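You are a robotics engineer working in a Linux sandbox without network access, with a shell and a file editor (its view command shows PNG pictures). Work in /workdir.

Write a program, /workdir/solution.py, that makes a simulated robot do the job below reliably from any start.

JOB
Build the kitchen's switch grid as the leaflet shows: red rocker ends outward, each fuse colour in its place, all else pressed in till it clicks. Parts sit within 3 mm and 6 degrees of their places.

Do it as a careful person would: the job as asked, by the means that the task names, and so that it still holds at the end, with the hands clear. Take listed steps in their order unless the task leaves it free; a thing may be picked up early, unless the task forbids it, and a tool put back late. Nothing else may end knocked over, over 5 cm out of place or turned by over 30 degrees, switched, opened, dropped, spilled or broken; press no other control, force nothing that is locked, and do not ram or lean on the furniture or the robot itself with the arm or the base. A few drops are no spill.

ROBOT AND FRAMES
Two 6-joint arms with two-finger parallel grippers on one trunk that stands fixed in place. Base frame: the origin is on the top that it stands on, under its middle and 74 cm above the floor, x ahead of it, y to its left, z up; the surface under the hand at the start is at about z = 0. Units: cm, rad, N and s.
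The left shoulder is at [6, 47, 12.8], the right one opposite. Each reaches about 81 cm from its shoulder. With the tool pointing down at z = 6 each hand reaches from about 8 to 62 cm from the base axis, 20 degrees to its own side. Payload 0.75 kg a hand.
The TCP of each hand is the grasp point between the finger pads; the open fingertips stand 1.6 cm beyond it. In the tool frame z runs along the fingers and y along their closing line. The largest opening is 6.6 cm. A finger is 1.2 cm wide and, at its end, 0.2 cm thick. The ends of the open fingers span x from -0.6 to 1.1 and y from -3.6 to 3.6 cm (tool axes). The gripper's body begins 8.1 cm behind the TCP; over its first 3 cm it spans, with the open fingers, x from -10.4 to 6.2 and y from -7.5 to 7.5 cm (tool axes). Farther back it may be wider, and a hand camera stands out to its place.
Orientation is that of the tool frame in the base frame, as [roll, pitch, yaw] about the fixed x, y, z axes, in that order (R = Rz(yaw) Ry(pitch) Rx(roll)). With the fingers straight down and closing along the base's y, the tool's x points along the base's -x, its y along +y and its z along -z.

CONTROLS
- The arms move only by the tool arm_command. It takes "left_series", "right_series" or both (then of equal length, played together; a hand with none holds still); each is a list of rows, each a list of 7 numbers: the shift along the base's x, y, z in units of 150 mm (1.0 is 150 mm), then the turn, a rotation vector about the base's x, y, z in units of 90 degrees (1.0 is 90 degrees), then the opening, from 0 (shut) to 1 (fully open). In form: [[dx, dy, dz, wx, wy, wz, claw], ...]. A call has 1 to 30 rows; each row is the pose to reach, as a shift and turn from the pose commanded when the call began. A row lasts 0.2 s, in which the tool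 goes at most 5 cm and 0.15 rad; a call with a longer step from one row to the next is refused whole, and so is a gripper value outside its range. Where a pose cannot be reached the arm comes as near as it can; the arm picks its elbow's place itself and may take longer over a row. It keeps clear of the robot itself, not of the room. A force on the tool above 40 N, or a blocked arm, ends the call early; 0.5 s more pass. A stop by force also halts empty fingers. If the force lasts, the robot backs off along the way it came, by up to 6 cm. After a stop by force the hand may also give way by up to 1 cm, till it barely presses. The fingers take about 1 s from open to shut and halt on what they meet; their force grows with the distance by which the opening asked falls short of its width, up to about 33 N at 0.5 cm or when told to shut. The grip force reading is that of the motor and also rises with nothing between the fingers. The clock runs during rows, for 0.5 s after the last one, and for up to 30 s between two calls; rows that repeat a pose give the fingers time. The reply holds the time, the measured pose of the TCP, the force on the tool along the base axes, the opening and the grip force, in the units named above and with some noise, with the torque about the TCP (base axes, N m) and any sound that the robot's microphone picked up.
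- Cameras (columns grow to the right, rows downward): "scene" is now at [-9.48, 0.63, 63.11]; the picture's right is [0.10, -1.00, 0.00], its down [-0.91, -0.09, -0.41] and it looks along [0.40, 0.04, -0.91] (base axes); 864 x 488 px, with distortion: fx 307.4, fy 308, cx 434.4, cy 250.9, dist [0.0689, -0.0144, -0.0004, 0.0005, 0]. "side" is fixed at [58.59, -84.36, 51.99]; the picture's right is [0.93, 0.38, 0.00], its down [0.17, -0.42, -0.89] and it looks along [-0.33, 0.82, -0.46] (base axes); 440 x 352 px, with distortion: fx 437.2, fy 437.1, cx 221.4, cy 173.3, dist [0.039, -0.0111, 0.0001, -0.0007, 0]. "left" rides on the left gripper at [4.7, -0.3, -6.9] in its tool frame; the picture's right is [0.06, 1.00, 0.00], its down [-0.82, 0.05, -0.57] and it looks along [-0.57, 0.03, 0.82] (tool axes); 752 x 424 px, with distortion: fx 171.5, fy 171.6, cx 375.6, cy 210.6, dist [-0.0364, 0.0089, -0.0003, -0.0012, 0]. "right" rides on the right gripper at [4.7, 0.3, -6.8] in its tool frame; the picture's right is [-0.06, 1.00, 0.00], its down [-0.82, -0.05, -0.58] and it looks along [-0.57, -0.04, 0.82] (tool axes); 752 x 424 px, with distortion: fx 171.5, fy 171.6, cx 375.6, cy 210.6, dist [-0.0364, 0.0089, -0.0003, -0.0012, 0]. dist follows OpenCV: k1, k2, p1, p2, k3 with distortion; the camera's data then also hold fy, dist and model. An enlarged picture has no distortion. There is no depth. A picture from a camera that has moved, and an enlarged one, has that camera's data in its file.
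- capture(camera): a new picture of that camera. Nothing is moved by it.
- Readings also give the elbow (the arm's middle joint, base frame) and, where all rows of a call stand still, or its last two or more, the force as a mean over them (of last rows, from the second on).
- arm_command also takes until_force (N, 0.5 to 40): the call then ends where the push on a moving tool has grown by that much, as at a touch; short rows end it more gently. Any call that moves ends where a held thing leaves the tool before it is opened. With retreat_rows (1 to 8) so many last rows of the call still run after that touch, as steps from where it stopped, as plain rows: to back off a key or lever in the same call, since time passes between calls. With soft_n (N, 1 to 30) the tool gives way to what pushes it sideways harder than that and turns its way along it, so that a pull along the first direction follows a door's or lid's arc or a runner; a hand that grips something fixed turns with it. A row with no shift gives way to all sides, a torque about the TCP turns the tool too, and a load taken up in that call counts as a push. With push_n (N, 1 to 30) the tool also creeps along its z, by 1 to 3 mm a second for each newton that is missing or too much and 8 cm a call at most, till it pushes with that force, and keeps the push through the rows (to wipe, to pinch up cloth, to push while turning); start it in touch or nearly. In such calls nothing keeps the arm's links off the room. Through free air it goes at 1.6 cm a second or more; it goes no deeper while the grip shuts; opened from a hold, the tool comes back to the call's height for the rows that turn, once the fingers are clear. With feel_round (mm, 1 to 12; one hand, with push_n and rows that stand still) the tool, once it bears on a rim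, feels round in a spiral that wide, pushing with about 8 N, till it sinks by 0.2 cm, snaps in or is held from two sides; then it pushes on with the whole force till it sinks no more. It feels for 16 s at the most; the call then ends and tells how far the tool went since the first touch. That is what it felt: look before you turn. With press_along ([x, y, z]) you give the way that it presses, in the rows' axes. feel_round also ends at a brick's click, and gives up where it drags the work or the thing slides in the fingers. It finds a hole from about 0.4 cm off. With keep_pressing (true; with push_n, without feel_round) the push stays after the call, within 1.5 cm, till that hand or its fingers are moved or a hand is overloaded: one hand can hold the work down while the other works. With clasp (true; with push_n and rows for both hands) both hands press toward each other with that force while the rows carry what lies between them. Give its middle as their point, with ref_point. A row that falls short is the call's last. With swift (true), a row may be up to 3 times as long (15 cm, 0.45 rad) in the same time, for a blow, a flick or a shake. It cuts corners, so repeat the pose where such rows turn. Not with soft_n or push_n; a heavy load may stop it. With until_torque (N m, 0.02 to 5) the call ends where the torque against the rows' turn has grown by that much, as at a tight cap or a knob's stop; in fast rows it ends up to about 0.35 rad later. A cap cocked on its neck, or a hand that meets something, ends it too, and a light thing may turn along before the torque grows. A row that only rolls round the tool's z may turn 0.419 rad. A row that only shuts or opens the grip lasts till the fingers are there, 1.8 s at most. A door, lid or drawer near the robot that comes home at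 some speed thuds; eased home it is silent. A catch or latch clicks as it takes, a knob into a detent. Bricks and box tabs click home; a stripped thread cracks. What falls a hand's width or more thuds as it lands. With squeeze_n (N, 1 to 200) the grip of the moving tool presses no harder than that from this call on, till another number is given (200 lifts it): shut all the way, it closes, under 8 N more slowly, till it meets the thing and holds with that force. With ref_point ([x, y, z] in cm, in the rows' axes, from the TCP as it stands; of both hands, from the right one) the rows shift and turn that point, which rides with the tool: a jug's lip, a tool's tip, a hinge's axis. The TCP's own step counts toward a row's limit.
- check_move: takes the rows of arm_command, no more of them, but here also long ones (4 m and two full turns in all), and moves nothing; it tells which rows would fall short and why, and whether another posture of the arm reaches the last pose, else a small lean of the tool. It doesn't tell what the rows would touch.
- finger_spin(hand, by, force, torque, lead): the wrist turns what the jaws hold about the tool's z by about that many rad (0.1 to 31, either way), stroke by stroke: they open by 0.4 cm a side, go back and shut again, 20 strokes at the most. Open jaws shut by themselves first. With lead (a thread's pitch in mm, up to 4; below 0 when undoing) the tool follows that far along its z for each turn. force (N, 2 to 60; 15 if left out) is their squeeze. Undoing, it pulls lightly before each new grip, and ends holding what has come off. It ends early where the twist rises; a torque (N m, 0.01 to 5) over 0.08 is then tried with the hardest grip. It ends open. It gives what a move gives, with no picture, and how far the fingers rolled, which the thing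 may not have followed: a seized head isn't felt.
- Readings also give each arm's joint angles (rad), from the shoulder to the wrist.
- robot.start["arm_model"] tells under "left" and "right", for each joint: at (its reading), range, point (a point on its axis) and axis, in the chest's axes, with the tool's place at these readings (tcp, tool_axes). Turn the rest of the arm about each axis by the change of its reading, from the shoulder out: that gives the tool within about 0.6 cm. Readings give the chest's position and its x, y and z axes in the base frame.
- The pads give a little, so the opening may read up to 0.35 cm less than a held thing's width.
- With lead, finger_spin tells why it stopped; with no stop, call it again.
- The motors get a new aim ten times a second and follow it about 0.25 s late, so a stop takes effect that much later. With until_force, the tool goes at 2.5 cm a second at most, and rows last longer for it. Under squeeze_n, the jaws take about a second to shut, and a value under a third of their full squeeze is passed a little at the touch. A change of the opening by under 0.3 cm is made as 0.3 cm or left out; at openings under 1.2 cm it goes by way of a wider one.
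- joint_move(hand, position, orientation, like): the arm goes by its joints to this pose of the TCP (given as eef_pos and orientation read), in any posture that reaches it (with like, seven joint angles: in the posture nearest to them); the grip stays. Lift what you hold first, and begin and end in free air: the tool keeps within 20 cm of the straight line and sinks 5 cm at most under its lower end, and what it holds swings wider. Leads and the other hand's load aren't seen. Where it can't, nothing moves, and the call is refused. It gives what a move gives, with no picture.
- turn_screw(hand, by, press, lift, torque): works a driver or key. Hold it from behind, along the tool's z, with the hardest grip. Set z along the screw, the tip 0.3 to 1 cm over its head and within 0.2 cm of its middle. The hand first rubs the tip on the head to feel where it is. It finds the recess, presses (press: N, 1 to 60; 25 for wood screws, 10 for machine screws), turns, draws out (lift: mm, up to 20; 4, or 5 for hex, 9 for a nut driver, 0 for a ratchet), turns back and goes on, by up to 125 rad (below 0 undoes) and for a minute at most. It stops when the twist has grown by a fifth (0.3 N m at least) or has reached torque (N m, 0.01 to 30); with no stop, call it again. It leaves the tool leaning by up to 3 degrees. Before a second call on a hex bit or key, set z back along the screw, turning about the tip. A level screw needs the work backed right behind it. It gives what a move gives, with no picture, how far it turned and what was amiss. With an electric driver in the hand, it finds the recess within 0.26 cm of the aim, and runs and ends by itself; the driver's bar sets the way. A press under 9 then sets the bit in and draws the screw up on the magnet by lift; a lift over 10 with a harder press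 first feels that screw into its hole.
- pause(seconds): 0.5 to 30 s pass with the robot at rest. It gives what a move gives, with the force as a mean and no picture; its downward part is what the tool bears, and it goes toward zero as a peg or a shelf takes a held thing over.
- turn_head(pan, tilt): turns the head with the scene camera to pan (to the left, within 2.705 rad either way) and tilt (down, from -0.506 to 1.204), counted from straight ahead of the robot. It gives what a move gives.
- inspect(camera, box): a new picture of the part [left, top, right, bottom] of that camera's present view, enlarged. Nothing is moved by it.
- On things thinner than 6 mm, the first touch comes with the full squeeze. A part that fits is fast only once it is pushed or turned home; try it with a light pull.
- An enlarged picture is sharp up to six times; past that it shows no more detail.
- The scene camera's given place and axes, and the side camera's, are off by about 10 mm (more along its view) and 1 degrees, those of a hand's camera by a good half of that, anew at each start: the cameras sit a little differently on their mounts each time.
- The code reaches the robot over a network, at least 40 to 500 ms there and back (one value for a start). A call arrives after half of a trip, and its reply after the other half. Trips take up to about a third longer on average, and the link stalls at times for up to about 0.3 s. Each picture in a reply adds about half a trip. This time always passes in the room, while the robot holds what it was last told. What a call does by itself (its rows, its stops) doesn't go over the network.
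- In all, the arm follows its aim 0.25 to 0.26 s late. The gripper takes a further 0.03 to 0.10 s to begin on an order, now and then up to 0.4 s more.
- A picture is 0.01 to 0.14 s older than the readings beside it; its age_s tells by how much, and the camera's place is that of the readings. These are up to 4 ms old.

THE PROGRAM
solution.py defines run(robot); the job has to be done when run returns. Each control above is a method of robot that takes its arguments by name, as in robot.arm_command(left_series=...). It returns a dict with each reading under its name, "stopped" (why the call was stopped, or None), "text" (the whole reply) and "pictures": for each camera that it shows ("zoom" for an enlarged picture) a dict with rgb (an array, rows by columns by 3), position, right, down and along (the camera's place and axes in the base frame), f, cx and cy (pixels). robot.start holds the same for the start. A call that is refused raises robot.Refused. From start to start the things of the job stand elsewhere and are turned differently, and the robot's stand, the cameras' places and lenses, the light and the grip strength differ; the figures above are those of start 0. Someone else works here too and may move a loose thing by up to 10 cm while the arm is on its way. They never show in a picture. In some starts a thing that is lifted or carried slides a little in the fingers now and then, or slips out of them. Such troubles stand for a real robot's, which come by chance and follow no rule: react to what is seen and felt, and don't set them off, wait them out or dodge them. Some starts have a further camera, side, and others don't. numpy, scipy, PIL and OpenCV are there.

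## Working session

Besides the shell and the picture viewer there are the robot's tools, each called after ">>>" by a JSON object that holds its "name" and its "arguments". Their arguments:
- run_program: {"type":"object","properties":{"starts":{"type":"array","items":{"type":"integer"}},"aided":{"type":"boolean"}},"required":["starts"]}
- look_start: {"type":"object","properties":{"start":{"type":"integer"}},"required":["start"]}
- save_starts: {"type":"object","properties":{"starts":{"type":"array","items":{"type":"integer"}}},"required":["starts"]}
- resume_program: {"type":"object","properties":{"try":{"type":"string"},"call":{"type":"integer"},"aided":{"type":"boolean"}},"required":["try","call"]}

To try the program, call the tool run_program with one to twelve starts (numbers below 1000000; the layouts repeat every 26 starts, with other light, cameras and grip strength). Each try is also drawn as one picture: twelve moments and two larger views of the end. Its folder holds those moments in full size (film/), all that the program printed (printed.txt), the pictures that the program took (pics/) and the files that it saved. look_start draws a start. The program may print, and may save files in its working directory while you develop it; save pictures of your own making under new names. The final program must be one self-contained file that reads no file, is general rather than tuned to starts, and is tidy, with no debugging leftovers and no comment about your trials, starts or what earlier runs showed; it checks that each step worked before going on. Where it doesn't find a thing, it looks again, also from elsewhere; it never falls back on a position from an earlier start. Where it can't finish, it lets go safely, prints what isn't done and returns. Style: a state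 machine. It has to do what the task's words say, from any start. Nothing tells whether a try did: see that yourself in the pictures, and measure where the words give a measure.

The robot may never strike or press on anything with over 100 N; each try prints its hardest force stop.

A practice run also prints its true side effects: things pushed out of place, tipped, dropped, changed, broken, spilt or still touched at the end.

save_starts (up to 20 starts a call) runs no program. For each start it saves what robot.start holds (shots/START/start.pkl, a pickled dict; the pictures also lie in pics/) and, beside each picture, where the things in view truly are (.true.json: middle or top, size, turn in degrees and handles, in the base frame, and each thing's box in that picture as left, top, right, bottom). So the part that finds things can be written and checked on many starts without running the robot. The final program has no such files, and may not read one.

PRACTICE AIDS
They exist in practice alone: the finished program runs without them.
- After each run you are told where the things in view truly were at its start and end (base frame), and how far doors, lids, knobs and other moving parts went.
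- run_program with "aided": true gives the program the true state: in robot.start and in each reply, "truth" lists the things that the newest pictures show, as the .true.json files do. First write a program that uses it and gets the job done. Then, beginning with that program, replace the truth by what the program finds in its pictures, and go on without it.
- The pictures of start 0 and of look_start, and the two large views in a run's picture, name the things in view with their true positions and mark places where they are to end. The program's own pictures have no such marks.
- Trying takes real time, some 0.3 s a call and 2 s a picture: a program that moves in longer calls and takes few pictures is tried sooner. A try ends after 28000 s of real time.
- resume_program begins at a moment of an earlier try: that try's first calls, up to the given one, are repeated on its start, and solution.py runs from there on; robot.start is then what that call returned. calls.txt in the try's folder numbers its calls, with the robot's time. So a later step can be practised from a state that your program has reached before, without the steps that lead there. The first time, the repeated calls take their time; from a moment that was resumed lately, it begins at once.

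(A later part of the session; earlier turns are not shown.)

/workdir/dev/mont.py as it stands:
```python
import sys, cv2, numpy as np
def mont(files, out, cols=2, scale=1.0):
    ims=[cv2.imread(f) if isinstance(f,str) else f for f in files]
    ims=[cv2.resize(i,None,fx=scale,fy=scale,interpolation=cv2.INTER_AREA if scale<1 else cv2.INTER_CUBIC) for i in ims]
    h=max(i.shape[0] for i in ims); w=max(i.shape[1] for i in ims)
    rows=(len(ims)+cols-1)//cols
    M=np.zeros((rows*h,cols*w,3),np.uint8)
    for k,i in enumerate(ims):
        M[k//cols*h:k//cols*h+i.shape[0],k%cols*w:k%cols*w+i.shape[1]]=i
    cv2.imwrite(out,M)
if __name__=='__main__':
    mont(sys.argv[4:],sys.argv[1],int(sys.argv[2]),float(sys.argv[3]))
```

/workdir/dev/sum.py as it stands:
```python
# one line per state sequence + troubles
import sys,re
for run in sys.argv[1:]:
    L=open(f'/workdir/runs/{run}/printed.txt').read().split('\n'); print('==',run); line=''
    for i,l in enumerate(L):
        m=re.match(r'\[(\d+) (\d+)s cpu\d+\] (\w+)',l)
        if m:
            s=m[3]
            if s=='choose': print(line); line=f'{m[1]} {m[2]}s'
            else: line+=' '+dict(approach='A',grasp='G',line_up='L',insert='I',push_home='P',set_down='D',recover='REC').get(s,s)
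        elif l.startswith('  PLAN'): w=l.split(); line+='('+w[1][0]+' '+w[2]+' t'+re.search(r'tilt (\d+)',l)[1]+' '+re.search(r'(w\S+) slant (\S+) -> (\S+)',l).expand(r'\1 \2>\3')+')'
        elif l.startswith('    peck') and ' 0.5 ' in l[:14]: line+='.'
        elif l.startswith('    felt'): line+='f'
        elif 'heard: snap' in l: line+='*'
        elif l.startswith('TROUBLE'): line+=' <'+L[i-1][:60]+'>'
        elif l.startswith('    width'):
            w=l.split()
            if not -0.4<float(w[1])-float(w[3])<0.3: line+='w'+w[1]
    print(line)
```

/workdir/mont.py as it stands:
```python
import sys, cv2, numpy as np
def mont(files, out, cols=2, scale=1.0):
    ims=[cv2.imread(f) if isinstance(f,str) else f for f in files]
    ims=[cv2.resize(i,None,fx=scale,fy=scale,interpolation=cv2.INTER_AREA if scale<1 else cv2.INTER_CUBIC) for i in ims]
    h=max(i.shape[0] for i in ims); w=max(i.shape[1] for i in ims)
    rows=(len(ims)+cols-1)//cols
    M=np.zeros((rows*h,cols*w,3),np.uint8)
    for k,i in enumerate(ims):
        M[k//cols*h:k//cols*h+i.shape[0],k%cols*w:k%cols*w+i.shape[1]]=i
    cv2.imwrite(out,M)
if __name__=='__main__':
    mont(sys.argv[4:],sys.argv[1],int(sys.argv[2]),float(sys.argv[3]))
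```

>>> {"name": "run_program", "arguments": {"starts": [52,53,55,56,59,61,62,65], "aided": true}}

```text
start 52: the program ran to its end; ended at 1239 s after 970 calls; force stops 0; side effects: none; picture: runs/017_start52/film.png
truly, at the start (base frame, cm): switch housing middle [25.8, -1.3, 3.4], turned 114.0 degrees; fuse carrier middle [42.9, -37.5, 3.0], turned 156.0 degrees; fuse carrier middle [47.6, -16.1, 3.0], turned 25.0 degrees; fuse carrier middle [24.6, -14.0, 0.9], turned -180.0 degrees; fuse carrier middle [16.3, -28.3, 0.6], turned -70.0 degrees; cable grommet middle [27.5, 26.1, 2.0], turned -87.0 degrees; cable grommet middle [18.9, 20.4, 1.3], turned -88.0 degrees; grid frame middle [39.3, 26.7, 2.5], turned -86.0 degrees; switch module middle [28.1, 36.1, 2.4], turned -21.0 degrees; fuse holder middle [27.5, -14.6, 1.8], turned 90.0 degrees; switch module middle [45.3, 13.8, 1.9], turned -98.0 degrees; fuse holder middle [29.4, -24.8, 3.0], turned -90.0 degrees; switch module middle [21.3, 36.9, 2.4], turned -25.0 degrees; fuse holder middle [27.4, -29.5, 2.4], turned -96.0 degrees; switch module middle [25.8, 20.2, 2.4], turned 5.0 degrees; fuse holder middle [29.7, -40.5, 1.8], turned -90.0 degrees
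truly, at the end (base frame, cm): switch housing middle [25.7, -1.3, 3.4], turned 114.0 degrees; fuse carrier middle [28.0, 1.2, 6.8], turned -66.0 degrees; fuse carrier middle [29.1, -1.3, 6.8], turned 114.0 degrees; fuse carrier middle [9.9, -19.8, 0.9], turned 122.0 degrees; fuse carrier middle [26.8, 3.8, 6.8], turned -66.0 degrees; cable grommet middle [24.4, 1.8, 2.2], turned -107.0 degrees; cable grommet middle [27.1, -4.4, 2.2], turned 59.0 degrees; grid frame middle [25.7, -1.3, 6.0], turned 114.0 degrees; switch module middle [23.5, -3.8, 6.0], turned 114.0 degrees; fuse holder middle [30.3, -3.9, 5.8], turned -66.0 degrees; switch module middle [21.2, 1.3, 6.0], turned 114.0 degrees; fuse holder middle [28.0, 1.3, 5.8], turned -66.0 degrees; switch module middle [24.7, -6.4, 6.0], turned 114.0 degrees; fuse holder middle [29.2, -1.3, 5.8], turned -66.0 degrees; switch module middle [22.3, -1.3, 6.0], turned 114.0 degrees; fuse holder middle [26.9, 3.8, 5.8], turned -66.0 degrees
ilt 109 kept
    orient left  blur 4 tries 0 sup 0.69 n 147 [ 1.2  0.5 -0.4  0.2  0.1  1.6]
  black fuse [ 17.  -27.5  -0.7] tilt 109 kept
    orient right  blur 4 tries 0 sup 0.81 n 473 [ 0.4 -0.1  0.2  0.7  0.6 -4.7]
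  black fuse [ 17.  -27.5  -0.7] tilt 109 kept
    orient right  blur 4 tries 0 sup 0.62 n 319 [-0.1  0.6  0.5  2.5 -1.2 -4.2]
  black fuse [ 17.  -27.5  -0.7] tilt 109 kept
    orient right  blur 4 tries 0 sup 0.55 n 201 [-0.4 -0.2 -0.6 -1.4 -0.2  2.6]
  black fuse [ 17.  -27.5  -0.7] tilt 109 kept
    orient left  blur 4 tries 0 sup 0.60 n 178 [-0.1 -0.2 -0.1  0.2  0.5  2.8]
  black fuse [ 17.  -27.5  -0.7] tilt 109 kept
search: no brown fuse is to be found
TROUBLE Trouble

start 53: the program ran to its end; ended at 793 s after 710 calls; force stops 0; side effects: none; picture: runs/017_start53/film.png
truly, at the start (base frame, cm): switch housing middle [27.8, 8.1, 3.4], turned -1.0 degrees; fuse carrier middle [31.5, -33.0, 0.6], turned 123.0 degrees; fuse carrier middle [41.9, -6.6, 3.0], turned 115.0 degrees; fuse carrier middle [16.1, -25.8, 0.6], turned -94.0 degrees; fuse carrier middle [21.1, -5.0, 1.8], turned -179.0 degrees; cable grommet middle [38.9, 44.7, 2.0], turned -72.0 degrees; cable grommet middle [42.7, 19.0, 0.8], turned 140.0 degrees; grid frame middle [40.1, 34.5, 2.5], turned -90.0 degrees; switch module middle [24.1, 45.7, 2.4], turned -16.0 degrees; fuse holder middle [29.4, -9.4, 3.0], turned -90.0 degrees; switch module middle [35.2, 20.7, 1.2], turned -85.0 degrees; fuse holder middle [29.4, -14.8, 3.0], turned -90.0 degrees; switch module middle [26.4, 33.7, 2.4], turned 16.0 degrees; fuse holder middle [29.4, -20.2, 3.0], turned -90.0 degrees; switch module middle [19.3, 23.3, 2.0], turned 180.0 degrees; fuse holder middle [29.4, -25.6, 3.0], turned -90.0 degrees
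truly, at the end (base frame, cm): switch housing middle [27.7, 8.1, 3.4], turned -1.0 degrees; fuse carrier middle [23.5, 5.0, 6.8], turned 179.0 degrees; fuse carrier middle [26.3, 5.0, 6.8], turned -1.0 degrees; fuse carrier middle [16.6, -9.7, 1.8], turned 39.0 degrees; fuse carrier middle [31.9, 5.0, 6.8], turned 179.0 degrees; cable grommet middle [24.3, 8.2, 2.2], turned -88.0 degrees; cable grommet middle [31.1, 8.1, 2.2], turned 2.0 degrees; grid frame middle [27.7, 8.1, 6.0], turned -1.0 degrees; switch module middle [26.4, 11.2, 6.0], turned 0.0 degrees; fuse holder middle [29.1, 5.0, 5.8], turned -1.0 degrees; switch module middle [23.6, 11.2, 6.0], turned -1.0 degrees; fuse holder middle [23.5, 5.1, 5.8], turned 179.0 degrees; switch module middle [32.0, 11.1, 6.0], turned 0.0 degrees; fuse holder middle [26.3, 5.0, 5.8], turned -1.0 degrees; switch module middle [29.2, 11.2, 6.0], turned -1.0 degrees; fuse holder middle [31.9, 5.0, 5.8], turned -1.0 degrees
recover
  follow housing [-0.  0.  0.  0. -0. -0.] 0.6
  follow plate [ 0.09 -0.04 -0.11 -0.   -0.   -0.  ] 0.66
  brown fuse [ 17.1 -10.    1.8] tilt   0 q0.83 sup0.46
[707 784s cpu150] choose
[707 784s cpu150] approach
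  PLAN left brown fuse [ 17.1 -10.    1.8] tilt 0 w2.0 slant 6 -> 7 seat [29.5  4.8  7.6] cost 0.6
    orient left  blur 7 tries 0 sup 0.68 n 186 [-0.3  0.2  0.2 -0.2  0.6  1.2]
    variants [('brown fuse', 2.07), ('red fuse', -1.47), ('black fuse', -1.76)]
    examine brown fuse q0.40 sup0.28 spill0.00 tilt 0 True rest 0.00 [ 0.3 -0.4 -0.  -0.   0.   0.7]
approach: the brown fuse is not where it was
TROUBLE Trouble
[709 789s cpu150] recover
not in place: brown fuse, plate

start 55: the program ran to its end; ended at 593 s after 471 calls; force stops 0; side effects: none; picture: runs/017_start55/film.png
truly, at the start (base frame, cm): switch housing middle [32.9, -1.5, 3.4], turned 179.0 degrees; fuse carrier middle [24.0, -16.6, 3.0], turned 69.0 degrees; fuse carrier middle [15.0, -25.8, 1.8], turned -50.0 degrees; fuse carrier middle [25.5, -22.1, 3.0], turned -150.0 degrees; fuse carrier middle [38.2, -13.8, 0.6], turned -126.0 degrees; cable grommet middle [37.4, 35.6, 2.0], turned -155.0 degrees; cable grommet middle [30.9, 36.2, 2.0], turned -153.0 degrees; grid frame middle [36.3, 25.0, 2.5], turned -90.0 degrees; switch module middle [17.3, 35.6, 2.4], turned 90.0 degrees; fuse holder middle [15.5, -15.1, 1.8], turned 117.0 degrees; switch module middle [30.5, 10.7, 2.0], turned -86.0 degrees; fuse holder middle [31.5, -16.1, 2.4], turned 176.0 degrees; switch module middle [19.7, 29.4, 2.4], turned 114.0 degrees; fuse holder middle [24.4, -30.2, 3.0], turned -90.0 degrees; switch module middle [22.7, 14.8, 2.4], turned -73.0 degrees; fuse holder middle [28.5, -40.8, 1.9], turned -102.0 degrees
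truly, at the end (base frame, cm): switch housing middle [32.7, -2.5, 3.4], turned 176.0 degrees; fuse carrier middle [31.5, 0.7, 6.8], turned -4.0 degrees; fuse carrier middle [34.2, 0.5, 6.8], turned 176.0 degrees; fuse carrier middle [37.0, 0.3, 6.8], turned 176.0 degrees; fuse carrier middle [28.7, 0.9, 6.8], turned -4.0 degrees; cable grommet middle [36.1, -2.7, 2.2], turned -159.0 degrees; cable grommet middle [29.3, -2.2, 2.2], turned -142.0 degrees; grid frame middle [32.7, -2.5, 6.0], turned 176.0 degrees; switch module middle [33.9, -5.7, 6.0], turned 176.0 degrees; fuse holder middle [37.1, 0.3, 5.8], turned 176.0 degrees; switch module middle [28.3, -5.3, 6.0], turned 177.0 degrees; fuse holder middle [34.3, 0.5, 5.8], turned 176.0 degrees; switch module middle [36.7, -5.8, 6.0], turned 176.0 degrees; fuse holder middle [28.7, 0.9, 5.8], turned 176.0 degrees; switch module middle [31.1, -5.5, 6.0], turned 177.0 degrees; fuse holder middle [31.5, 0.7, 5.8], turned -4.0 degrees
255 [ 0.   0.   0.   0.  -0.1  0. ]
    over [ 0.  -0.6 -5.2 -0.2  0.2 -0.1]
[461 577s cpu70] lay_plate
    peck [ 0.6  0.1 -3.1  0.2 -0.  -0. ] [ 2.1  2.1 10.6]
[463 580s cpu70] check_seat
    orient right  blur 3 tries 0 sup 0.75 n 130 [ 1.2 -0.2  0.5  0.8 -4.9 -0.1]
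    orient right housing blur 3 tries 5 sup 0.19 n 156 [-0.3  0.8 -0.3 -0.5  0.5  2.9]
    seat sup 0.55 q1.13 [ 0.1  0.2  1.3 -0.3 -1.4  0.1]
[464 580s cpu71] press
    push 7 [-1.1 -0.5  1.4 -0.4  0.1  0.1] [ 0.1  0.6 16.5] 0.0
    push 14 [-1.1 -0.3  1.3 -0.3  0.1 -0. ] [ 1.5  1.4 20.5] 0.0
   TEXT heard: snap
    push 21 [-1.5 -0.4  0.4 -0.   0.2  0.1] [-0.3  0.9 28.6] 0.0
[470 590s cpu71] choose
the switch grid is built

start 56: the program ran to its end; ended at 627 s after 459 calls; force stops 0; side effects: none; picture: runs/017_start56/film.png
truly, at the start (base frame, cm): switch housing middle [31.3, 3.3, 3.4], turned -87.0 degrees; fuse carrier middle [16.4, -11.3, 3.0], turned -141.0 degrees; fuse carrier middle [24.6, -39.3, 0.6], turned 132.0 degrees; fuse carrier middle [12.0, -28.4, 0.6], turned 56.0 degrees; fuse carrier middle [33.3, -32.4, 3.0], turned -151.0 degrees; cable grommet middle [15.0, 21.0, 1.3], turned 94.0 degrees; cable grommet middle [20.6, 32.9, 2.0], turned -22.0 degrees; grid frame middle [35.8, 30.5, 2.5], turned -93.0 degrees; switch module middle [19.4, 39.2, 2.4], turned 159.0 degrees; fuse holder middle [33.0, -9.6, 1.9], turned 80.0 degrees; switch module middle [33.3, 41.8, 2.4], turned -149.0 degrees; fuse holder middle [15.6, -35.6, 1.8], turned -151.0 degrees; switch module middle [29.8, 17.7, 1.9], turned -82.0 degrees; fuse holder middle [23.4, -27.2, 2.4], turned 35.0 degrees; switch module middle [27.2, 41.9, 2.4], turned -167.0 degrees; fuse holder middle [23.1, -12.4, 2.4], turned 172.0 degrees
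truly, at the end (base frame, cm): switch housing middle [31.2, 3.3, 3.4], turned -87.0 degrees; fuse carrier middle [28.2, 1.6, 6.8], turned -87.0 degrees; fuse carrier middle [28.0, 4.5, 6.8], turned -87.0 degrees; fuse carrier middle [27.9, 7.3, 6.8], turned -87.0 degrees; fuse carrier middle [28.3, -1.2, 6.8], turned -87.0 degrees; cable grommet middle [31.4, -0.1, 2.2], turned -112.0 degrees; cable grommet middle [31.0, 6.6, 2.2], turned -34.0 degrees; grid frame middle [31.2, 3.3, 6.0], turned -87.0 degrees; switch module middle [34.4, 2.0, 6.0], turned -87.0 degrees; fuse holder middle [28.1, 4.5, 5.8], turned -87.0 degrees; switch module middle [34.1, 7.6, 6.0], turned -87.0 degrees; fuse holder middle [27.9, 7.3, 5.8], turned -86.0 degrees; switch module middle [34.5, -0.8, 6.0], turned -86.0 degrees; fuse holder middle [28.2, 1.7, 5.8], turned -87.0 degrees; switch module middle [34.3, 4.8, 6.0], turned -87.0 degrees; fuse holder middle [28.4, -1.1, 5.8], turned -87.0 degrees
262 [-0.   0.  -0.  -0.1  0.1 -0. ]
    over [-0.7 -1.2 -3.6  0.1 -0.  -0. ]
[448 608s cpu68] lay_plate
    peck [-0.4 -0.3  0.2  0.3 -0.  -0.1] [-0.2  1.4  9.9]
[450 612s cpu68] check_seat
    orient right  blur 4 tries 0 sup 0.61 n 228 [-0.4  0.9  1.   2.   1.4 -0.5]
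    orient right housing blur 2 tries 5 sup 0.13 n 150 [-0.1 -0.3 -0.1  0.1  0.2  5.4]
    seat sup 0.29 q0.92 [ 0.7 -0.3  4.4  3.1 -0.6 -0.4]
[451 612s cpu69] press
    push 7 [ 1.3 -0.7  1.8  0.1 -0.1 -0.1] [ 2.1  5.4 11.1] 0.0
    push 14 [ 1.3 -0.7  1.5  0.2 -0.2 -0. ] [-1.3 -3.5 19.8] 0.0
   TEXT heard: snap
    push 21 [ 1.2 -0.9  0.4  0.2 -0.2 -0. ] [-1.6 -3.7 25.1] 0.0
[458 624s cpu69] choose
the switch grid is built

start 59: the program ran to its end; ended at 761 s after 574 calls; force stops 0; side effects: none; picture: runs/017_start59/film.png
truly, at the start (base frame, cm): switch housing middle [32.9, -1.8, 3.4], turned -91.0 degrees; fuse carrier middle [29.1, -26.4, 3.0], turned -7.0 degrees; fuse carrier middle [27.0, -17.4, 3.0], turned 14.0 degrees; fuse carrier middle [21.1, -34.9, 3.0], turned -38.0 degrees; fuse carrier middle [14.9, -28.5, 0.9], turned -111.0 degrees; cable grommet middle [39.2, 9.0, 0.8], turned 81.0 degrees; cable grommet middle [19.9, 19.0, 1.0], turned 7.0 degrees; grid frame middle [40.5, 24.5, 2.5], turned -90.0 degrees; switch module middle [27.4, 29.8, 2.4], turned -37.0 degrees; fuse holder middle [29.4, -22.1, 2.4], turned 105.0 degrees; switch module middle [34.0, 10.7, 1.2], turned 102.0 degrees; fuse holder middle [36.3, -38.8, 2.4], turned 118.0 degrees; switch module middle [36.3, 37.7, 1.9], turned 65.0 degrees; fuse holder middle [29.0, -32.5, 2.4], turned 138.0 degrees; switch module middle [25.4, 19.7, 2.4], turned 88.0 degrees; fuse holder middle [36.0, -14.5, 2.0], turned 79.0 degrees
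truly, at the end (base frame, cm): 
.1  0.   0.4  1.6  0.3]
    variants [('switch', 20.44), ('switch', 20.42), ('holder', 19.84)]
    examine switch q1.38 sup0.46 spill0.04 tilt 179 True rest 0.37 [ 0.7  1.  -3.7  0.   0.   0.2]
[570 752s cpu142] choose
[570 752s cpu143] approach
  PLAN right holder [ 16.6 -16.8   2.2] tilt 179 w4.6 slant -39 -> 49 spot [ 11.  -16.    1.2] cost 8.3
    orient right  blur 4 tries 0 sup 0.69 n 127 [ 0.3 -0.3  0.4  0.8  0.6 -0.2]
    variants [('switch', 20.33), ('switch', 20.21), ('holder', 19.68)]
    examine switch q1.37 sup0.46 spill0.03 tilt 179 True rest 0.40 [ 0.6  1.1 -3.7  0.  -0.  -0.2]
[572 755s cpu143] choose
not in place: holder, brown fuse, red fuse, brown fuse, black fuse, plate

start 61: the program ran to its end; ended at 633 s after 445 calls; force stops 0; side effects: none; picture: runs/017_start61/film.png
truly, at the start (base frame, cm): switch housing middle [31.6, 3.2, 3.4], turned -88.0 degrees; fuse carrier middle [47.5, -6.0, 0.6], turned 64.0 degrees; fuse carrier middle [25.6, -9.2, 0.6], turned -49.0 degrees; fuse carrier middle [32.3, -35.0, 1.8], turned 39.0 degrees; fuse carrier middle [24.7, -40.1, 0.6], turned 65.0 degrees; cable grommet middle [29.7, 26.4, 2.0], turned 124.0 degrees; cable grommet middle [26.0, 32.2, 2.0], turned 38.0 degrees; grid frame middle [40.5, 29.5, 2.5], turned -90.0 degrees; switch module middle [38.0, 43.7, 2.0], turned 95.0 degrees; fuse holder middle [30.5, -10.1, 2.1], turned 82.0 degrees; switch module middle [19.4, 17.8, 1.9], turned -136.0 degrees; fuse holder middle [29.4, -19.8, 3.0], turned -90.0 degrees; switch module middle [40.0, 16.5, 2.0], turned -101.0 degrees; fuse holder middle [29.4, -25.2, 3.0], turned -90.0 degrees; switch module middle [28.2, 16.4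, 2.0], turned -109.0 degrees; fuse holder middle [36.1, -7.7, 1.8], turned 96.0 degrees
truly, at the end (base frame, cm): switch housing middle [31.5, 3.2, 3.4], turned -88.0 degrees; fuse carrier middle [28.2, 7.4, 6.8], turned 92.0 degrees; fuse carrier middle [28.4, 4.6, 6.8], turned -88.0 degrees; fuse carrier middle [28.5, 1.7, 6.8], turned 92.0 degrees; fuse carrier middle [28.6, -1.0, 6.8], turned -88.0 degrees; cable grommet middle [31.7, -0.2, 2.2], turned 95.0 degrees; cable grommet middle [31.4, 6.6, 2.2], turned 22.0 degrees; grid frame middle [31.5, 3.2, 6.0], turned -88.0 degrees; switch module middle [34.7, 2.0, 6.0], turned -88.0 degrees; fuse holder middle [28.3, 7.3, 5.8], turned -88.0 degrees; switch module middle [34.5, 7.6, 6.0], turned -88.0 degrees; fuse holder middle [28.6, -1.1, 5.8], turned -88.0 degrees; switch module middle [34.8, -0.8, 6.0], turned -88.0 degrees; fuse holder middle [28.4, 4.5, 5.8], turned -88.0 degrees; switch module middle [34.6, 4.8, 6.0], turned -88.0 degrees; fuse holder middle [28.5, 1.7, 5.8], turned 92.0 degrees
0.  -0.   0.   0.   0.   0.1]
    over [ 1.2 -0.7  0.5 -0.3  0.4 -0.1]
[435 614s cpu70] lay_plate
    peck [ 0.6 -0.2 -2.2  0.2 -0.1 -0.3] [3.9 4.7 5.7]
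[437 618s cpu70] check_seat
    orient right  blur 3 tries 0 sup 0.65 n 249 [-1.1  0.1 -0.6  1.9 -3.5 -1.1]
    orient right housing blur 2 tries 5 sup 0.16 n 168 [  0.2   0.2   0.5   0.2   1.  -11.2]
    seat sup 0.56 q1.15 [-0.  -0.1  0.9 -0.  -0.1 -0.2]
[438 618s cpu70] press
    push 7 [-0.5 -1.   1.8  0.  -0.3 -0.1] [ 4.1  6.3 12.2] 0.0
    push 14 [-0.5 -0.8  1.5 -0.2 -0.3 -0.1] [ -5.3 -10.   18.8] 0.0
   TEXT heard: snap
    push 21 [-0.8 -1.1  0.5 -0.5 -0.  -0.1] [-3.5 -5.4 31.1] 0.0
[444 630s cpu70] choose
the switch grid is built

start 62: the program ran to its end; ended at 468 s after 333 calls; force stops 11, the hardest at 52 N; side effects: none; picture: runs/017_start62/film.png
truly, at the start (base frame, cm): switch housing middle [25.0, 7.5, 3.4], turned -82.0 degrees; fuse carrier middle [16.9, -11.6, 0.6], turned -96.0 degrees; fuse carrier middle [30.1, -30.6, 0.9], turned 67.0 degrees; fuse carrier middle [33.1, -27.9, 3.0], turned -114.0 degrees; fuse carrier middle [38.2, -7.7, 3.0], turned -172.0 degrees; cable grommet middle [31.7, 46.9, 1.2], turned -177.0 degrees; cable grommet middle [34.9, 23.3, 2.0], turned 176.0 degrees; grid frame middle [40.5, 34.5, 2.5], turned -90.0 degrees; switch module middle [26.1, 42.9, 2.4], turned -149.0 degrees; fuse holder middle [29.0, -9.1, 3.0], turned -94.0 degrees; switch module middle [36.2, 45.3, 2.4], turned 20.0 degrees; fuse holder middle [28.7, -14.5, 3.0], turned -94.0 degrees; switch module middle [24.0, 24.8, 2.4], turned -11.0 degrees; fuse holder middle [28.3, -19.9, 3.0], turned -94.0 degrees; switch module middle [21.6, 32.4, 2.4], turned 143.0 degrees; fuse holder middle [37.7, -28.9, 2.4], turned 1.0 degrees
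truly, at the end (base frame, cm): switch housing middle [25.0, 7.5, 3.4], turned -82.0 degrees; fuse carrier middle [16.9, -11.6, 0.6], turned -96.0 degrees; fuse carrier middle [30.1, -30.6, 0.9], turned 67.0 degrees; fuse carrier middle [33.1, -27.9, 3.0], turned -114.0 degrees; fuse carrier middle [38.2, -7.7, 3.0], turned -172.0 degrees; cable grommet middle [24.5, 10.9, 2.2], turned -143.0 degrees; cable grommet middle [25.4, 4.2, 2.2], turned 153.0 degrees; grid frame middle [25.0, 7.5, 6.0], turned -82.0 degrees; switch module middle [28.1, 9.3, 7.3], turned -82.0 degrees; fuse holder middle [29.0, -9.1, 3.0], turned -94.0 degrees; switch module middle [29.1, 41.2, 3.2], turned -23.0 degrees; fuse holder middle [28.7, -14.5, 3.0], turned -94.0 degrees; switch module middle [28.2, 6.6, 6.0], turned -82.0 degrees; fuse holder middle [28.3, -19.9, 3.0], turned -94.0 degrees; switch module middle [28.6, 3.8, 6.0], turned -82.0 degrees; fuse holder middle [37.7, -28.9, 2.4], turned 1.0 degrees
0.37) n 240 [ 0.9  0.   1.6 -0.2  2.  -0.2]
    over [-0.5 -0.6 12.3  1.1 -0.9  0.4]
   TEXT stops so far: 11, the hardest at 52 N | stopped in row 1 (left hand): the force on the tool passed its limit at 49 N (the readings are from after the stop); the commanded pose is now the measured one
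line_up: the left arm was hindered: stopped in row 1 (left hand): the force on the tool passed its limit at 49 N (the readings are from after the stop); the commanded pose is now the measured one
TROUBLE Trouble
[328 460s cpu72] recover
    down [ 0.1  0.4 -1.   0.2  0.3 -0.3] [0.1 0.6 2.9]
not in place: switch, switch, holder, holder, holder, holder, brown fuse, red fuse, brown fuse, black fuse, plate

start 65: the program ran to its end; ended at 786 s after 473 calls; force stops 0; side effects: none; picture: runs/017_start65/film.png
truly, at the start (base frame, cm): switch housing middle [24.3, 7.3, 3.4], turned -179.0 degrees; fuse carrier middle [42.0, -28.2, 3.0], turned 25.0 degrees; fuse carrier middle [20.2, -19.4, 1.8], turned 170.0 degrees; fuse carrier middle [34.0, -3.3, 0.6], turned 107.0 degrees; fuse carrier middle [44.0, -6.2, 3.0], turned 145.0 degrees; cable grommet middle [23.7, 24.8, 2.0], turned -36.0 degrees; cable grommet middle [28.7, 30.6, 2.0], turned 180.0 degrees; grid frame middle [40.5, 34.5, 2.5], turned -90.0 degrees; switch module middle [19.9, 33.5, 2.0], turned 172.0 degrees; fuse holder middle [19.3, -28.5, 1.9], turned 180.0 degrees; switch module middle [28.2, 47.4, 2.0], turned 80.0 degrees; fuse holder middle [29.4, -14.8, 3.0], turned -90.0 degrees; switch module middle [30.5, 21.7, 2.0], turned -82.0 degrees; fuse holder middle [32.7, -31.0, 1.8], turned -91.0 degrees; switch module middle [22.0, 42.8, 2.4], turned 139.0 degrees; fuse holder middle [27.7, -25.6, 2.4], turned -179.0 degrees
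truly, at the end (base frame, cm): switch housing middle [24.2, 7.3, 3.4], turned -179.0 degrees; fuse carrier middle [22.7, 10.4, 6.8], turned 2.0 degrees; fuse carrier middle [25.5, 10.5, 6.8], turned 1.0 degrees; fuse carrier middle [28.3, 10.6, 6.8], turned -179.0 degrees; fuse carrier middle [20.0, 10.4, 6.8], turned -178.0 degrees; cable grommet middle [27.6, 7.4, 2.2], turned -5.0 degrees; cable grommet middle [20.8, 7.2, 2.2], turned -163.0 degrees; grid frame middle [24.2, 7.3, 6.0], turned -179.0 degrees; switch module middle [20.1, 4.2, 6.0], turned -178.0 degrees; fuse holder middle [20.0, 10.3, 5.8], turned 1.0 degrees; switch module middle [22.9, 4.2, 6.0], turned -178.0 degrees; fuse holder middle [28.3, 10.5, 5.8], turned 2.0 degrees; switch module middle [25.7, 4.3, 6.0], turned -179.0 degrees; fuse holder middle [25.5, 10.5, 5.8], turned 1.0 degrees; switch module middle [28.5, 4.3, 6.0], turned -179.0 degrees; fuse holder middle [22.7, 10.4, 5.8], turned 1.0 degrees
nce the first touch: [0.12, -0.1, -0.25]
    felt [-0.  -0.6 -2.4 -0.1  0.3  0.3] [-2.6  1.4  6.6]
[463 768s cpu81] check_seat
    orient left  blur 3 tries 0 sup 0.70 n 264 [-0.4 -0.4 -0.6 -0.9 -1.9  1.2]
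    orient left housing blur 2 tries 5 sup 0.22 n 158 [ 0.9  0.2 -0.6  0.3 -0.4 -0.1]
    seat sup 0.53 q1.15 [-0.7 -0.1  2.5 -0.1  0.3 -0.2]
[464 768s cpu82] press
    push 7 [-1.6  1.5  1.6  0.3  0.2 -0. ] [-1.5  1.3 16.1] 0.0
    push 14 [-1.5  1.3  1.5  0.2  0.2 -0.2] [-2.1  2.5 21.3] 0.0
    push 21 [-1.5  1.2  1.4  0.2  0.2 -0.2] [-2.   3.2 28.4] 0.0
   TEXT heard: snap
    push 26 [-1.9  1.9  0.6  0.4  0.3 -0.2] [-1.4  2.4 38.1] 0.0
[472 783s cpu82] choose
the switch grid is built
```

```bash
cd /workdir; (for r in 52 53 59 62; do SRC=/workdir/dev/src017 OMP_NUM_THREADS=1 python dev/dump.py 017_start$r; done > /tmp/d1.log 2>&1 &) ; (for r in 55 56 61 65; do SRC=/workdir/dev/src017 OMP_NUM_THREADS=1 python dev/dump.py 017_start$r; done > /tmp/d2.log 2>&1 &); python dev/sum.py 017_start52 017_start53 | cut -c1-420
```

```text
== 017_start52
 begin calibrate
31 51s A(l grommet t0 w2.6 0>0) G L I. P*
44 66s A(l grommet t89 w2.6 -40>49)(l grommet t130 w2.6 -32>7) G D replan(l grommet t130 w2.6 -53>-12) D replan(l grommet t130 w2.6 -71>-31) D
58 86s A(l grommet t90 w2.6 -41>49) G D
70 103s A(r grommet t0 w2.6 0>0)(r grommet t0 w2.6 0>0) G L I.. P*
86 124s A(l frame t0 w2.1 0>0) G L I. P*
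105 146s A(l switch t86 w4.6 -37>49) G D
115 160s A(l switch t0 w3.4 0>0) G L I. P*
128 175s A(l switch t85 w4.6 -35>56) G D
138 191s A(l switch t0 w3.4 0>0) G L replan(l switch t0 w3.4 -16>-16) L I....... L I.......f L I.......f L replan(l switch t0 w3.4 -15>-15) D
221 302s A(l switch t0 w3.4 0>0)(l switch t0 w3.4 0>0) G L I. P*
239 320s A(l switch t86 w4.6 -4>-5) G D
249 332s A(l switch t85 w4.6 -36>49) G D
260 348s A(l switch t0 w3.4 7>7) G L replan(l switch t0 w3.4 -14>-14) D
276 364s A(l switch t0 w3.4 7>7)(l switch t0 w3.4 7>7) G L I.. P*
291 380s A(l switch t86 w4.6 -11>-12) G D
301 392s A(l switch t85 w4.6 -43>42) G D
313 410s A(r switch t0 w3.4 0>0)(r switch t0 w3.4 0>0) G L I. P*
327 428s A(r holder t0 w2.5 0>0) G L I. P*
341 442s A(r holder t57 w2.5 36>-21) look_closer A(r holder t57 w2.5 36>-21) G L I. P*
359 463s A(r holder t86 w2.5 -30>56) G D
369 477s A(l holder t0 w2.5 0>0) G L I. P*
387 498s A(r holder t112 w4.6 -23>0) G D
398 513s A(r holder t90 w4.6 -34>56) G D
409 526s A(l holder t0 w2.5 0>0) G L I. P*
429 549s A(r red t0 w2.0 13>14) G L I. P check_seat
443 565s A(r brown t0 w2.0 0>0) G L I. P check_seat
456 582s A(r black t86 w2.0 -37>49)
458 584s A(r brown t86 w1.4 0>0)(r brown t86 w1.4 0>0) G D
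468 598s A(r brown t86 w1.4 37>-49) look_closer A(r brown t85 w1.4 36>-49) <approach: the brown fuse is not where it was> REC
484 610s A(r black t86 w2.0 -37>49) G D
494 627s A(l black t0 w2.0 0>0) G L I... P check_seat
512 648s search <search: no brown fuse is to be found> REC
550 686s search <search: no brown fuse is to be found> REC
587 727s search <search: no brown fuse is to be found> REC
628 784s search <search: no brown fuse is to be found> REC
669 844s search <search: no brown fuse is to be found> REC
708 901s search <search: no brown fuse is to be found> REC
746 946s search <search: no brown fuse is to be found> REC
784 989s search <search: no brown fuse is to be found> REC
821 1029s search <search: no brown fuse is to be found> REC
860 1078s search <search: no brown fuse is to be found> REC
899 1132s search <search: no brown fuse is to be found> REC
941 1195s search <search: no brown fuse is to be found>
== 017_start53
 begin calibrate
31 47s A(l grommet t0 w2.6 0>0) G L I.* P
46 65s A(l grommet t179 w2.6 5>4) G D
56 76s A(l grommet t179 w2.6 -39>49) G D
67 96s A(r grommet t90 w2.6 -41>49) G D
80 116s A(l grommet t0 w2.6 7>7) G L I. P*
96 135s A(l frame t0 w2.1 0>0) G L <line_up: the left arm was hindered: stopped in row 7 (left h> REC search
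116 161s A(l frame t3 w2.1 3>0) G L I. P*
135 183s A(l switch t86 w4.6 -37>49) G D
146 200s A(l switch t0 w3.4 0>0) G L I.. P*
163 218s A(l switch t80 w4.6 -36>49) G D
173 232s A(l switch t0 w3.4 0>0) G L I....... L replan(l switch t0 w3.4 19>18) L replan(l switch t0 w3.4 38>37) L replan(l switch t0 w3.4 39>38) L replan(l switch t0 w3.4 39>38) D
217 275s A(l switch t0 w3.4 0>0)(l switch t0 w3.4 6>7) G L I. P*
230 288s A(l switch t86 w4.6 -4>-5) G D
240 299s A(l switch t85 w4.6 -29>56) G D
251 314s A(l switch t0 w3.4 0>0) G L I. P*
268 332s A(r switch t0 w4.6 21>21)
271 336s A(r switch t0 w4.6 21>21)
273 339s A(l switch t0 w3.4 13>14)
276 345s A(l switch t0 w3.4 27>27)
278 347s A(l switch t91 w4.6 -54>42) <approach: the switch is not where it was> REC
290 356s A(l switch t86 w4.6 -30>56) G D
300 377s A(l switch t0 w3.4 0>0) G L I. P*
313 392s A(r holder t0 w2.5 0>0) G L I. P*
328 410s A(r holder t0 w2.5 0>0) G L I. P*
345 427s A(r holder t0 w2.5 -6>-7) G L I. P*
364 445s A(r holder t0 w2.5 -14>-14) G L I. P*
384 464s A(l black t0 w2.0 0>0) G L I. P check_seat
399 481s A(r red t0 w2.0 6>7) G L I. P check_seat
416 500s A(r brown t86 w2.0 -37>49) G D
427 514s A(r brown t0 w2.0 0>0) G L I. P check_seat
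440 527s A(r brown t85 w2.0 -5>-5) G D
450 539s A(r brown t85 w2.0 -36>49) G D
461 554s A(l brown t0 w2.0 7>7) <approach: the brown fuse is not where it was> REC
474 564s A(l brown t0 w2.0 6>7) <approach: the brown fuse is not where it was> REC
486 574s A(l brown t0 w2.0 6>7) <approach: the brown fuse is not where it was> REC
498 583s search <search: no brown fuse is to be found> REC
535 616s A(l brown t0 w2.0 6>7) <approach: the brown fuse is not where it was> REC
547 625s A(l brown t0 w2.0 6>7) <approach: the brown fuse is not where it was> REC
559 635s A(l brown t0 w2.0 6>7) <approach: the brown fuse is not where it was> REC
571 644s search
598 675s A(l brown t86 w3.6 3>3) <approach: the brown fuse is not where it was> REC
611 685s search
622 705s A(l brown t86 w3.6 -8>-8) <approach: the brown fuse is not where it was> REC
635 715s search
640 723s A(l brown t86 w3.6 -6>-6) <approach: the brown fuse is not where it was> REC
652 730s search
658 739s A(l brown t86 w3.6 -3>3) <approach: the brown fuse is not where it was> REC
670 746s search <search: no brown fuse is to be found> REC
707 784s A(l brown t0 w2.0 6>7) <approach: the brown fuse is not where it was> REC
```

```bash
cd /workdir && cat dev/tr.py; sed -n '/^\[456 /,/^\[494 /p' runs/017_start52/printed.txt | cut -c1-220; ls runs/017_start52 | grep -E '^d4[5-9]'
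```

```text
# per call: tool pose, force, width and the truth of the things that moved;  tr.py run first last
import sys,pickle,re,numpy as np
from scipy.spatial.transform import Rotation
run,a,b=sys.argv[1],int(sys.argv[2]),int(sys.argv[3])
d=pickle.load(open(f'/workdir/runs/{run}/log.pkl','rb')); log=d['log']
P=open(f'/workdir/runs/{run}/printed.txt').read().split('\n')
marks={}
for l in P:
    m=re.match(r'\[(\d+) (\d+)s cpu\d+\] (\w+)',l)
    if m: marks.setdefault(int(m[1]),[]).append(m[3])
base=min(marks) if marks else 0
seen=[]
key=lambda t:(t['name'],tuple(t['centre']),t['tilt'],t['yaw'])
known=set()
for i,l in enumerate(log):
    i+=base; r=l['reply']; tr=r.get('truth') or []
    new=[t for t in tr if key(t) not in known]; known|={key(t) for t in tr}
    if not a<=i<=b: continue
    s='%d %s '%(i,'/'.join(marks.get(i,[])))
    if l['name']=='arm_command':
        h='left' if 'left_series' in l['args'] else 'right'
        R=Rotation.from_euler('xyz',r[h+'_orientation']).as_matrix()
        s+='%s n%d %s slant %d F%s w%.2f g%.0f %s %s'%(h[0],len(l['args'][h+'_series']),np.round(r[h+'_eef_pos'],2).tolist(),np.degrees(np.arccos(-R[2,2])),np.round(r[h+'_ft_force']).astype(int).tolist(),r[h+'_grip_width'],r[h+'_gripper_force'],r.get('heard') or '',(r['stopped'] or '')[:70])
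    else: s+=l['name']
    for t in new: s+='  | %s %s y%d t%d'%(t['name'].split()[-1],t['centre'],t['yaw'],t['tilt'])
    print(s)
[456 582s cpu70] choose
[456 582s cpu71] approach
  PLAN right black fuse [ 16.6 -27.1   0.6] tilt 86 w2.0 slant -37 -> 49 spot [13.  18.   2.6] cost 3.0
    orient right  blur 6 tries 0 sup 0.47 n 177 [ 1.2 -0.4 -0.5  6.3  1.2  1.6]
    variants [('black fuse', 9.08), ('red fuse', -0.92), ('brown fuse', -1.5)]
    examine black fuse q1.26 sup0.47 spill0.09 tilt 109 False rest 2.30 [  3.8  -4.4 -16.3 -15.1 -27.6   1.5]
[458 584s cpu72] choose
[458 584s cpu72] approach
  PLAN right brown fuse [ 24.9 -13.    0.9] tilt 86 w1.4 slant 0 -> 0 spot [ 13. -26.   1.] cost 11.9
    orient right  blur 6 tries 0 sup 0.51 n 95 [ 0.1  0.4  0.3  0.7  0.1 -0. ]
    variants [('brown fuse', 6.01), ('red fuse', -0.4), ('black fuse', -1.33)]
    examine brown fuse q1.28 sup0.40 spill0.04 tilt 86 True rest 0.00 [ 0.8  3.6 -0.2  0.  -0.   1.6]
  PLAN right brown fuse [ 25.  -12.6   0.9] tilt 86 w1.4 slant 0 -> 0 spot [ 11. -18.   1.] cost 12.2
[460 588s cpu73] grasp
    landed [ 1.6 -0.4 -0.9 -0.2  0.3 -0.2] [0.9 0.1 1.9]
    width 1.25 of 1.40 [ 1.3 -0.1 -0.5 -0.2  0.3 -0.1]
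[463 592s cpu73] set_down
    orient right  blur 6 tries 2 sup 0.32 n 298 [ 0.8  1.  -0.9  3.9 -1.4 -2.2]
    hold sup 0.43 (0.43) n 178 [ 2.4 -0.1 -0.5 -0.1  1.  -0.3]
    down [-0.3 -1.   0.4 -0.4  0.3  0.1] [ 0.9 -4.8 17.2]
[468 598s cpu73] choose
[468 598s cpu74] approach
  PLAN right brown fuse [ 10.3 -18.5   0.9] tilt 86 w1.4 slant 37 -> -49 spot [ 11.  -18.    2.6] cost 4.1
[468 598s cpu74] look_closer
    orient right  blur 6 tries 0 sup 0.44 n 29 [ 0.5  0.1  0.2  1.4 -2.1 -0.6]
    variants [('brown fuse', 4.38), ('red fuse', -0.94), ('black fuse', -1.73)]
    examine brown fuse q0.93 sup0.44 spill0.01 tilt 85 True rest 0.02 [-1.3 -0.7 -0.   0.  -0.   0.1]
[471 602s cpu74] approach
  PLAN right brown fuse [ 10.2 -18.6   0.9] tilt 85 w1.4 slant 36 -> -49 spot [ 11.  -18.    2.6] cost 4.1
    orient right  blur 12 tries 0 sup 0.00 n 0 [ 0. -0.  0. -0.  0. -0.]
    glance brown fuse q0.18 sup0.24 [ 0.2  0.  -0.3  0.   0.  -0. ]
approach: the brown fuse is not where it was
TROUBLE Trouble
[473 604s cpu74] recover
  follow housing [-0.02 -0.    0.   -0.   -0.   -0.  ] 0.57
  follow plate [ 0.01 -0.13 -0.14  0.   -0.    0.01] 0.56
  black fuse [ 17.  -27.5  -0.7] tilt 109 kept
  black fuse [ 16.6 -27.1   0.6] tilt  86 q1.31 sup0.48
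[484 610s cpu77] choose
[484 610s cpu77] approach
  PLAN right black fuse [ 16.6 -27.1   0.6] tilt 86 w2.0 slant -37 -> 49 spot [13.  18.   2.6] cost 3.0
    orient right  blur 6 tries 0 sup 0.50 n 167 [ 0.8  0.7 -0.3  6.8  2.8 -1.4]
    variants [('black fuse', 5.9), ('red fuse', -1.91), ('brown fuse', -2.4)]
    examine black fuse q0.98 sup0.52 spill0.06 tilt 85 True rest 0.00 [ 1.4  1.5  0.1  0.   0.  -0.1]
[486 617s cpu77] grasp
    landed [-0.1 -0.1 -0.5 -0.1  0.2  0.2] [-1.5  3.9  6.3]
    width 1.88 of 2.00 [ 0.6  0.6 -0.1 -0.1  0.4  0.3]
[489 621s cpu77] set_down
    orient right  blur 11 tries 0 sup 0.55 n 105 [-0.7  0.2 -0.   1.  -0.4 -0.7]
    hold sup 0.29 (0.29) n 218 [ 0.9 -0.1 -0.  -0.  -0.  -0.1]
    down [-3.3 -1.2 -0.4 -0.3  0.1  0.1] [-2.3 -7.5  5. ]
[494 627s cpu78] choose
d450_hold.jpg
d452_hold.jpg
d456_seat.jpg
d458_examine.jpg
d460_examine.jpg
d465_hold.jpg
d471_examine.jpg
d473_glance.jpg
d477_follow.jpg
d478_follow.jpg
d486_examine.jpg
d491_hold.jpg
d497_examine.jpg
```

```bash
cd /workdir && python dev/tr.py 017_start52 456 486 | cut -c1-260; python mont.py v/a.png 3 0.75 runs/017_start52/d{458_examine,460_examine,465_hold,471_examine,473_glance,486_examine}.jpg; ls runs/017_start52/pics | sed -n 1,5p; ls runs/017_start52/film
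```

```text
456 choose/approach r n6 [15.3, -25.02, 4.33] slant 38 F[1, 1, 2] w3.17 g0  
457  inspect
458 choose/approach r n5 [24.83, -14.05, 4.84] slant 1 F[0, -1, 2] w2.17 g0  
459  inspect
460 grasp r n2 [24.86, -13.92, 3.8] slant 1 F[0, -1, 2] w2.17 g0  
461  r n1 [24.87, -13.82, 2.15] slant 1 F[1, 0, 2] w2.17 g0  
462  r n2 [24.84, -13.79, 2.11] slant 1 F[0, 0, 4] w1.25 g33    | carrier [24.6, -14.0, 1.0] y-178 t86
463 set_down r n7 [10.5, -19.66, 4.2] slant 0 F[1, 0, 2] w1.25 g33    | carrier [9.7, -19.7, 3.1] y122 t86
464  inspect  | carrier [9.7, -19.7, 3.0] y122 t86
465  r n1 [10.62, -19.76, 2.24] slant 1 F[1, 1, 2] w1.25 g33    | carrier [9.8, -19.8, 1.1] y122 t85
466  r n1 [10.64, -19.73, 2.1] slant 1 F[1, -5, 17] w1.25 g33    | carrier [9.9, -19.8, 0.9] y122 t86
467  r n4 [10.54, -19.93, 5.16] slant 1 F[-1, -1, -3] w3.55 g0  
468 choose/approach/look_closer r n11 [9.95, -20.13, 7.27] slant 1 F[0, 0, -2] w6.55 g0  
469  r n3 [9.81, -20.13, 7.43] slant 1 F[0, 0, -4] w6.55 g0  
470  inspect
471 approach r n4 [12.62, -18.59, 4.38] slant 37 F[0, -1, 1] w2.55 g0  
472  inspect
473 recover r n2 [12.55, -18.82, 7.46] slant 37 F[0, -1, -2] w3.35 g0  
474  r n10 [25.85, -40.66, 22.87] slant 7 F[3, 2, 1] w3.35 g0  
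475  r n5 [23.73, -46.42, 25.34] slant 0 F[3, 0, 1] w3.35 g0  
476  inspect
477  inspect
478  inspect
479  inspect
480  inspect
481  inspect
482  inspect
483  inspect
484 choose/approach r n10 [15.57, -24.85, 3.9] slant 38 F[0, 1, 1] w3.35 g0  
485  inspect
486 grasp r n2 [15.68, -25.03, 3.3] slant 38 F[0, 1, 0] w3.35 g0  
000_left.json
000_left.png
000_right.json
000_right.png
000_scene.json
00_0s.png
01_38s.png
02_88s.png
03_126s.png
04_179s.png
05_296s.png
06_410s.png
07_625s.png
08_735s.png
09_860s.png
10_1062s.png
11_1239s.png
```

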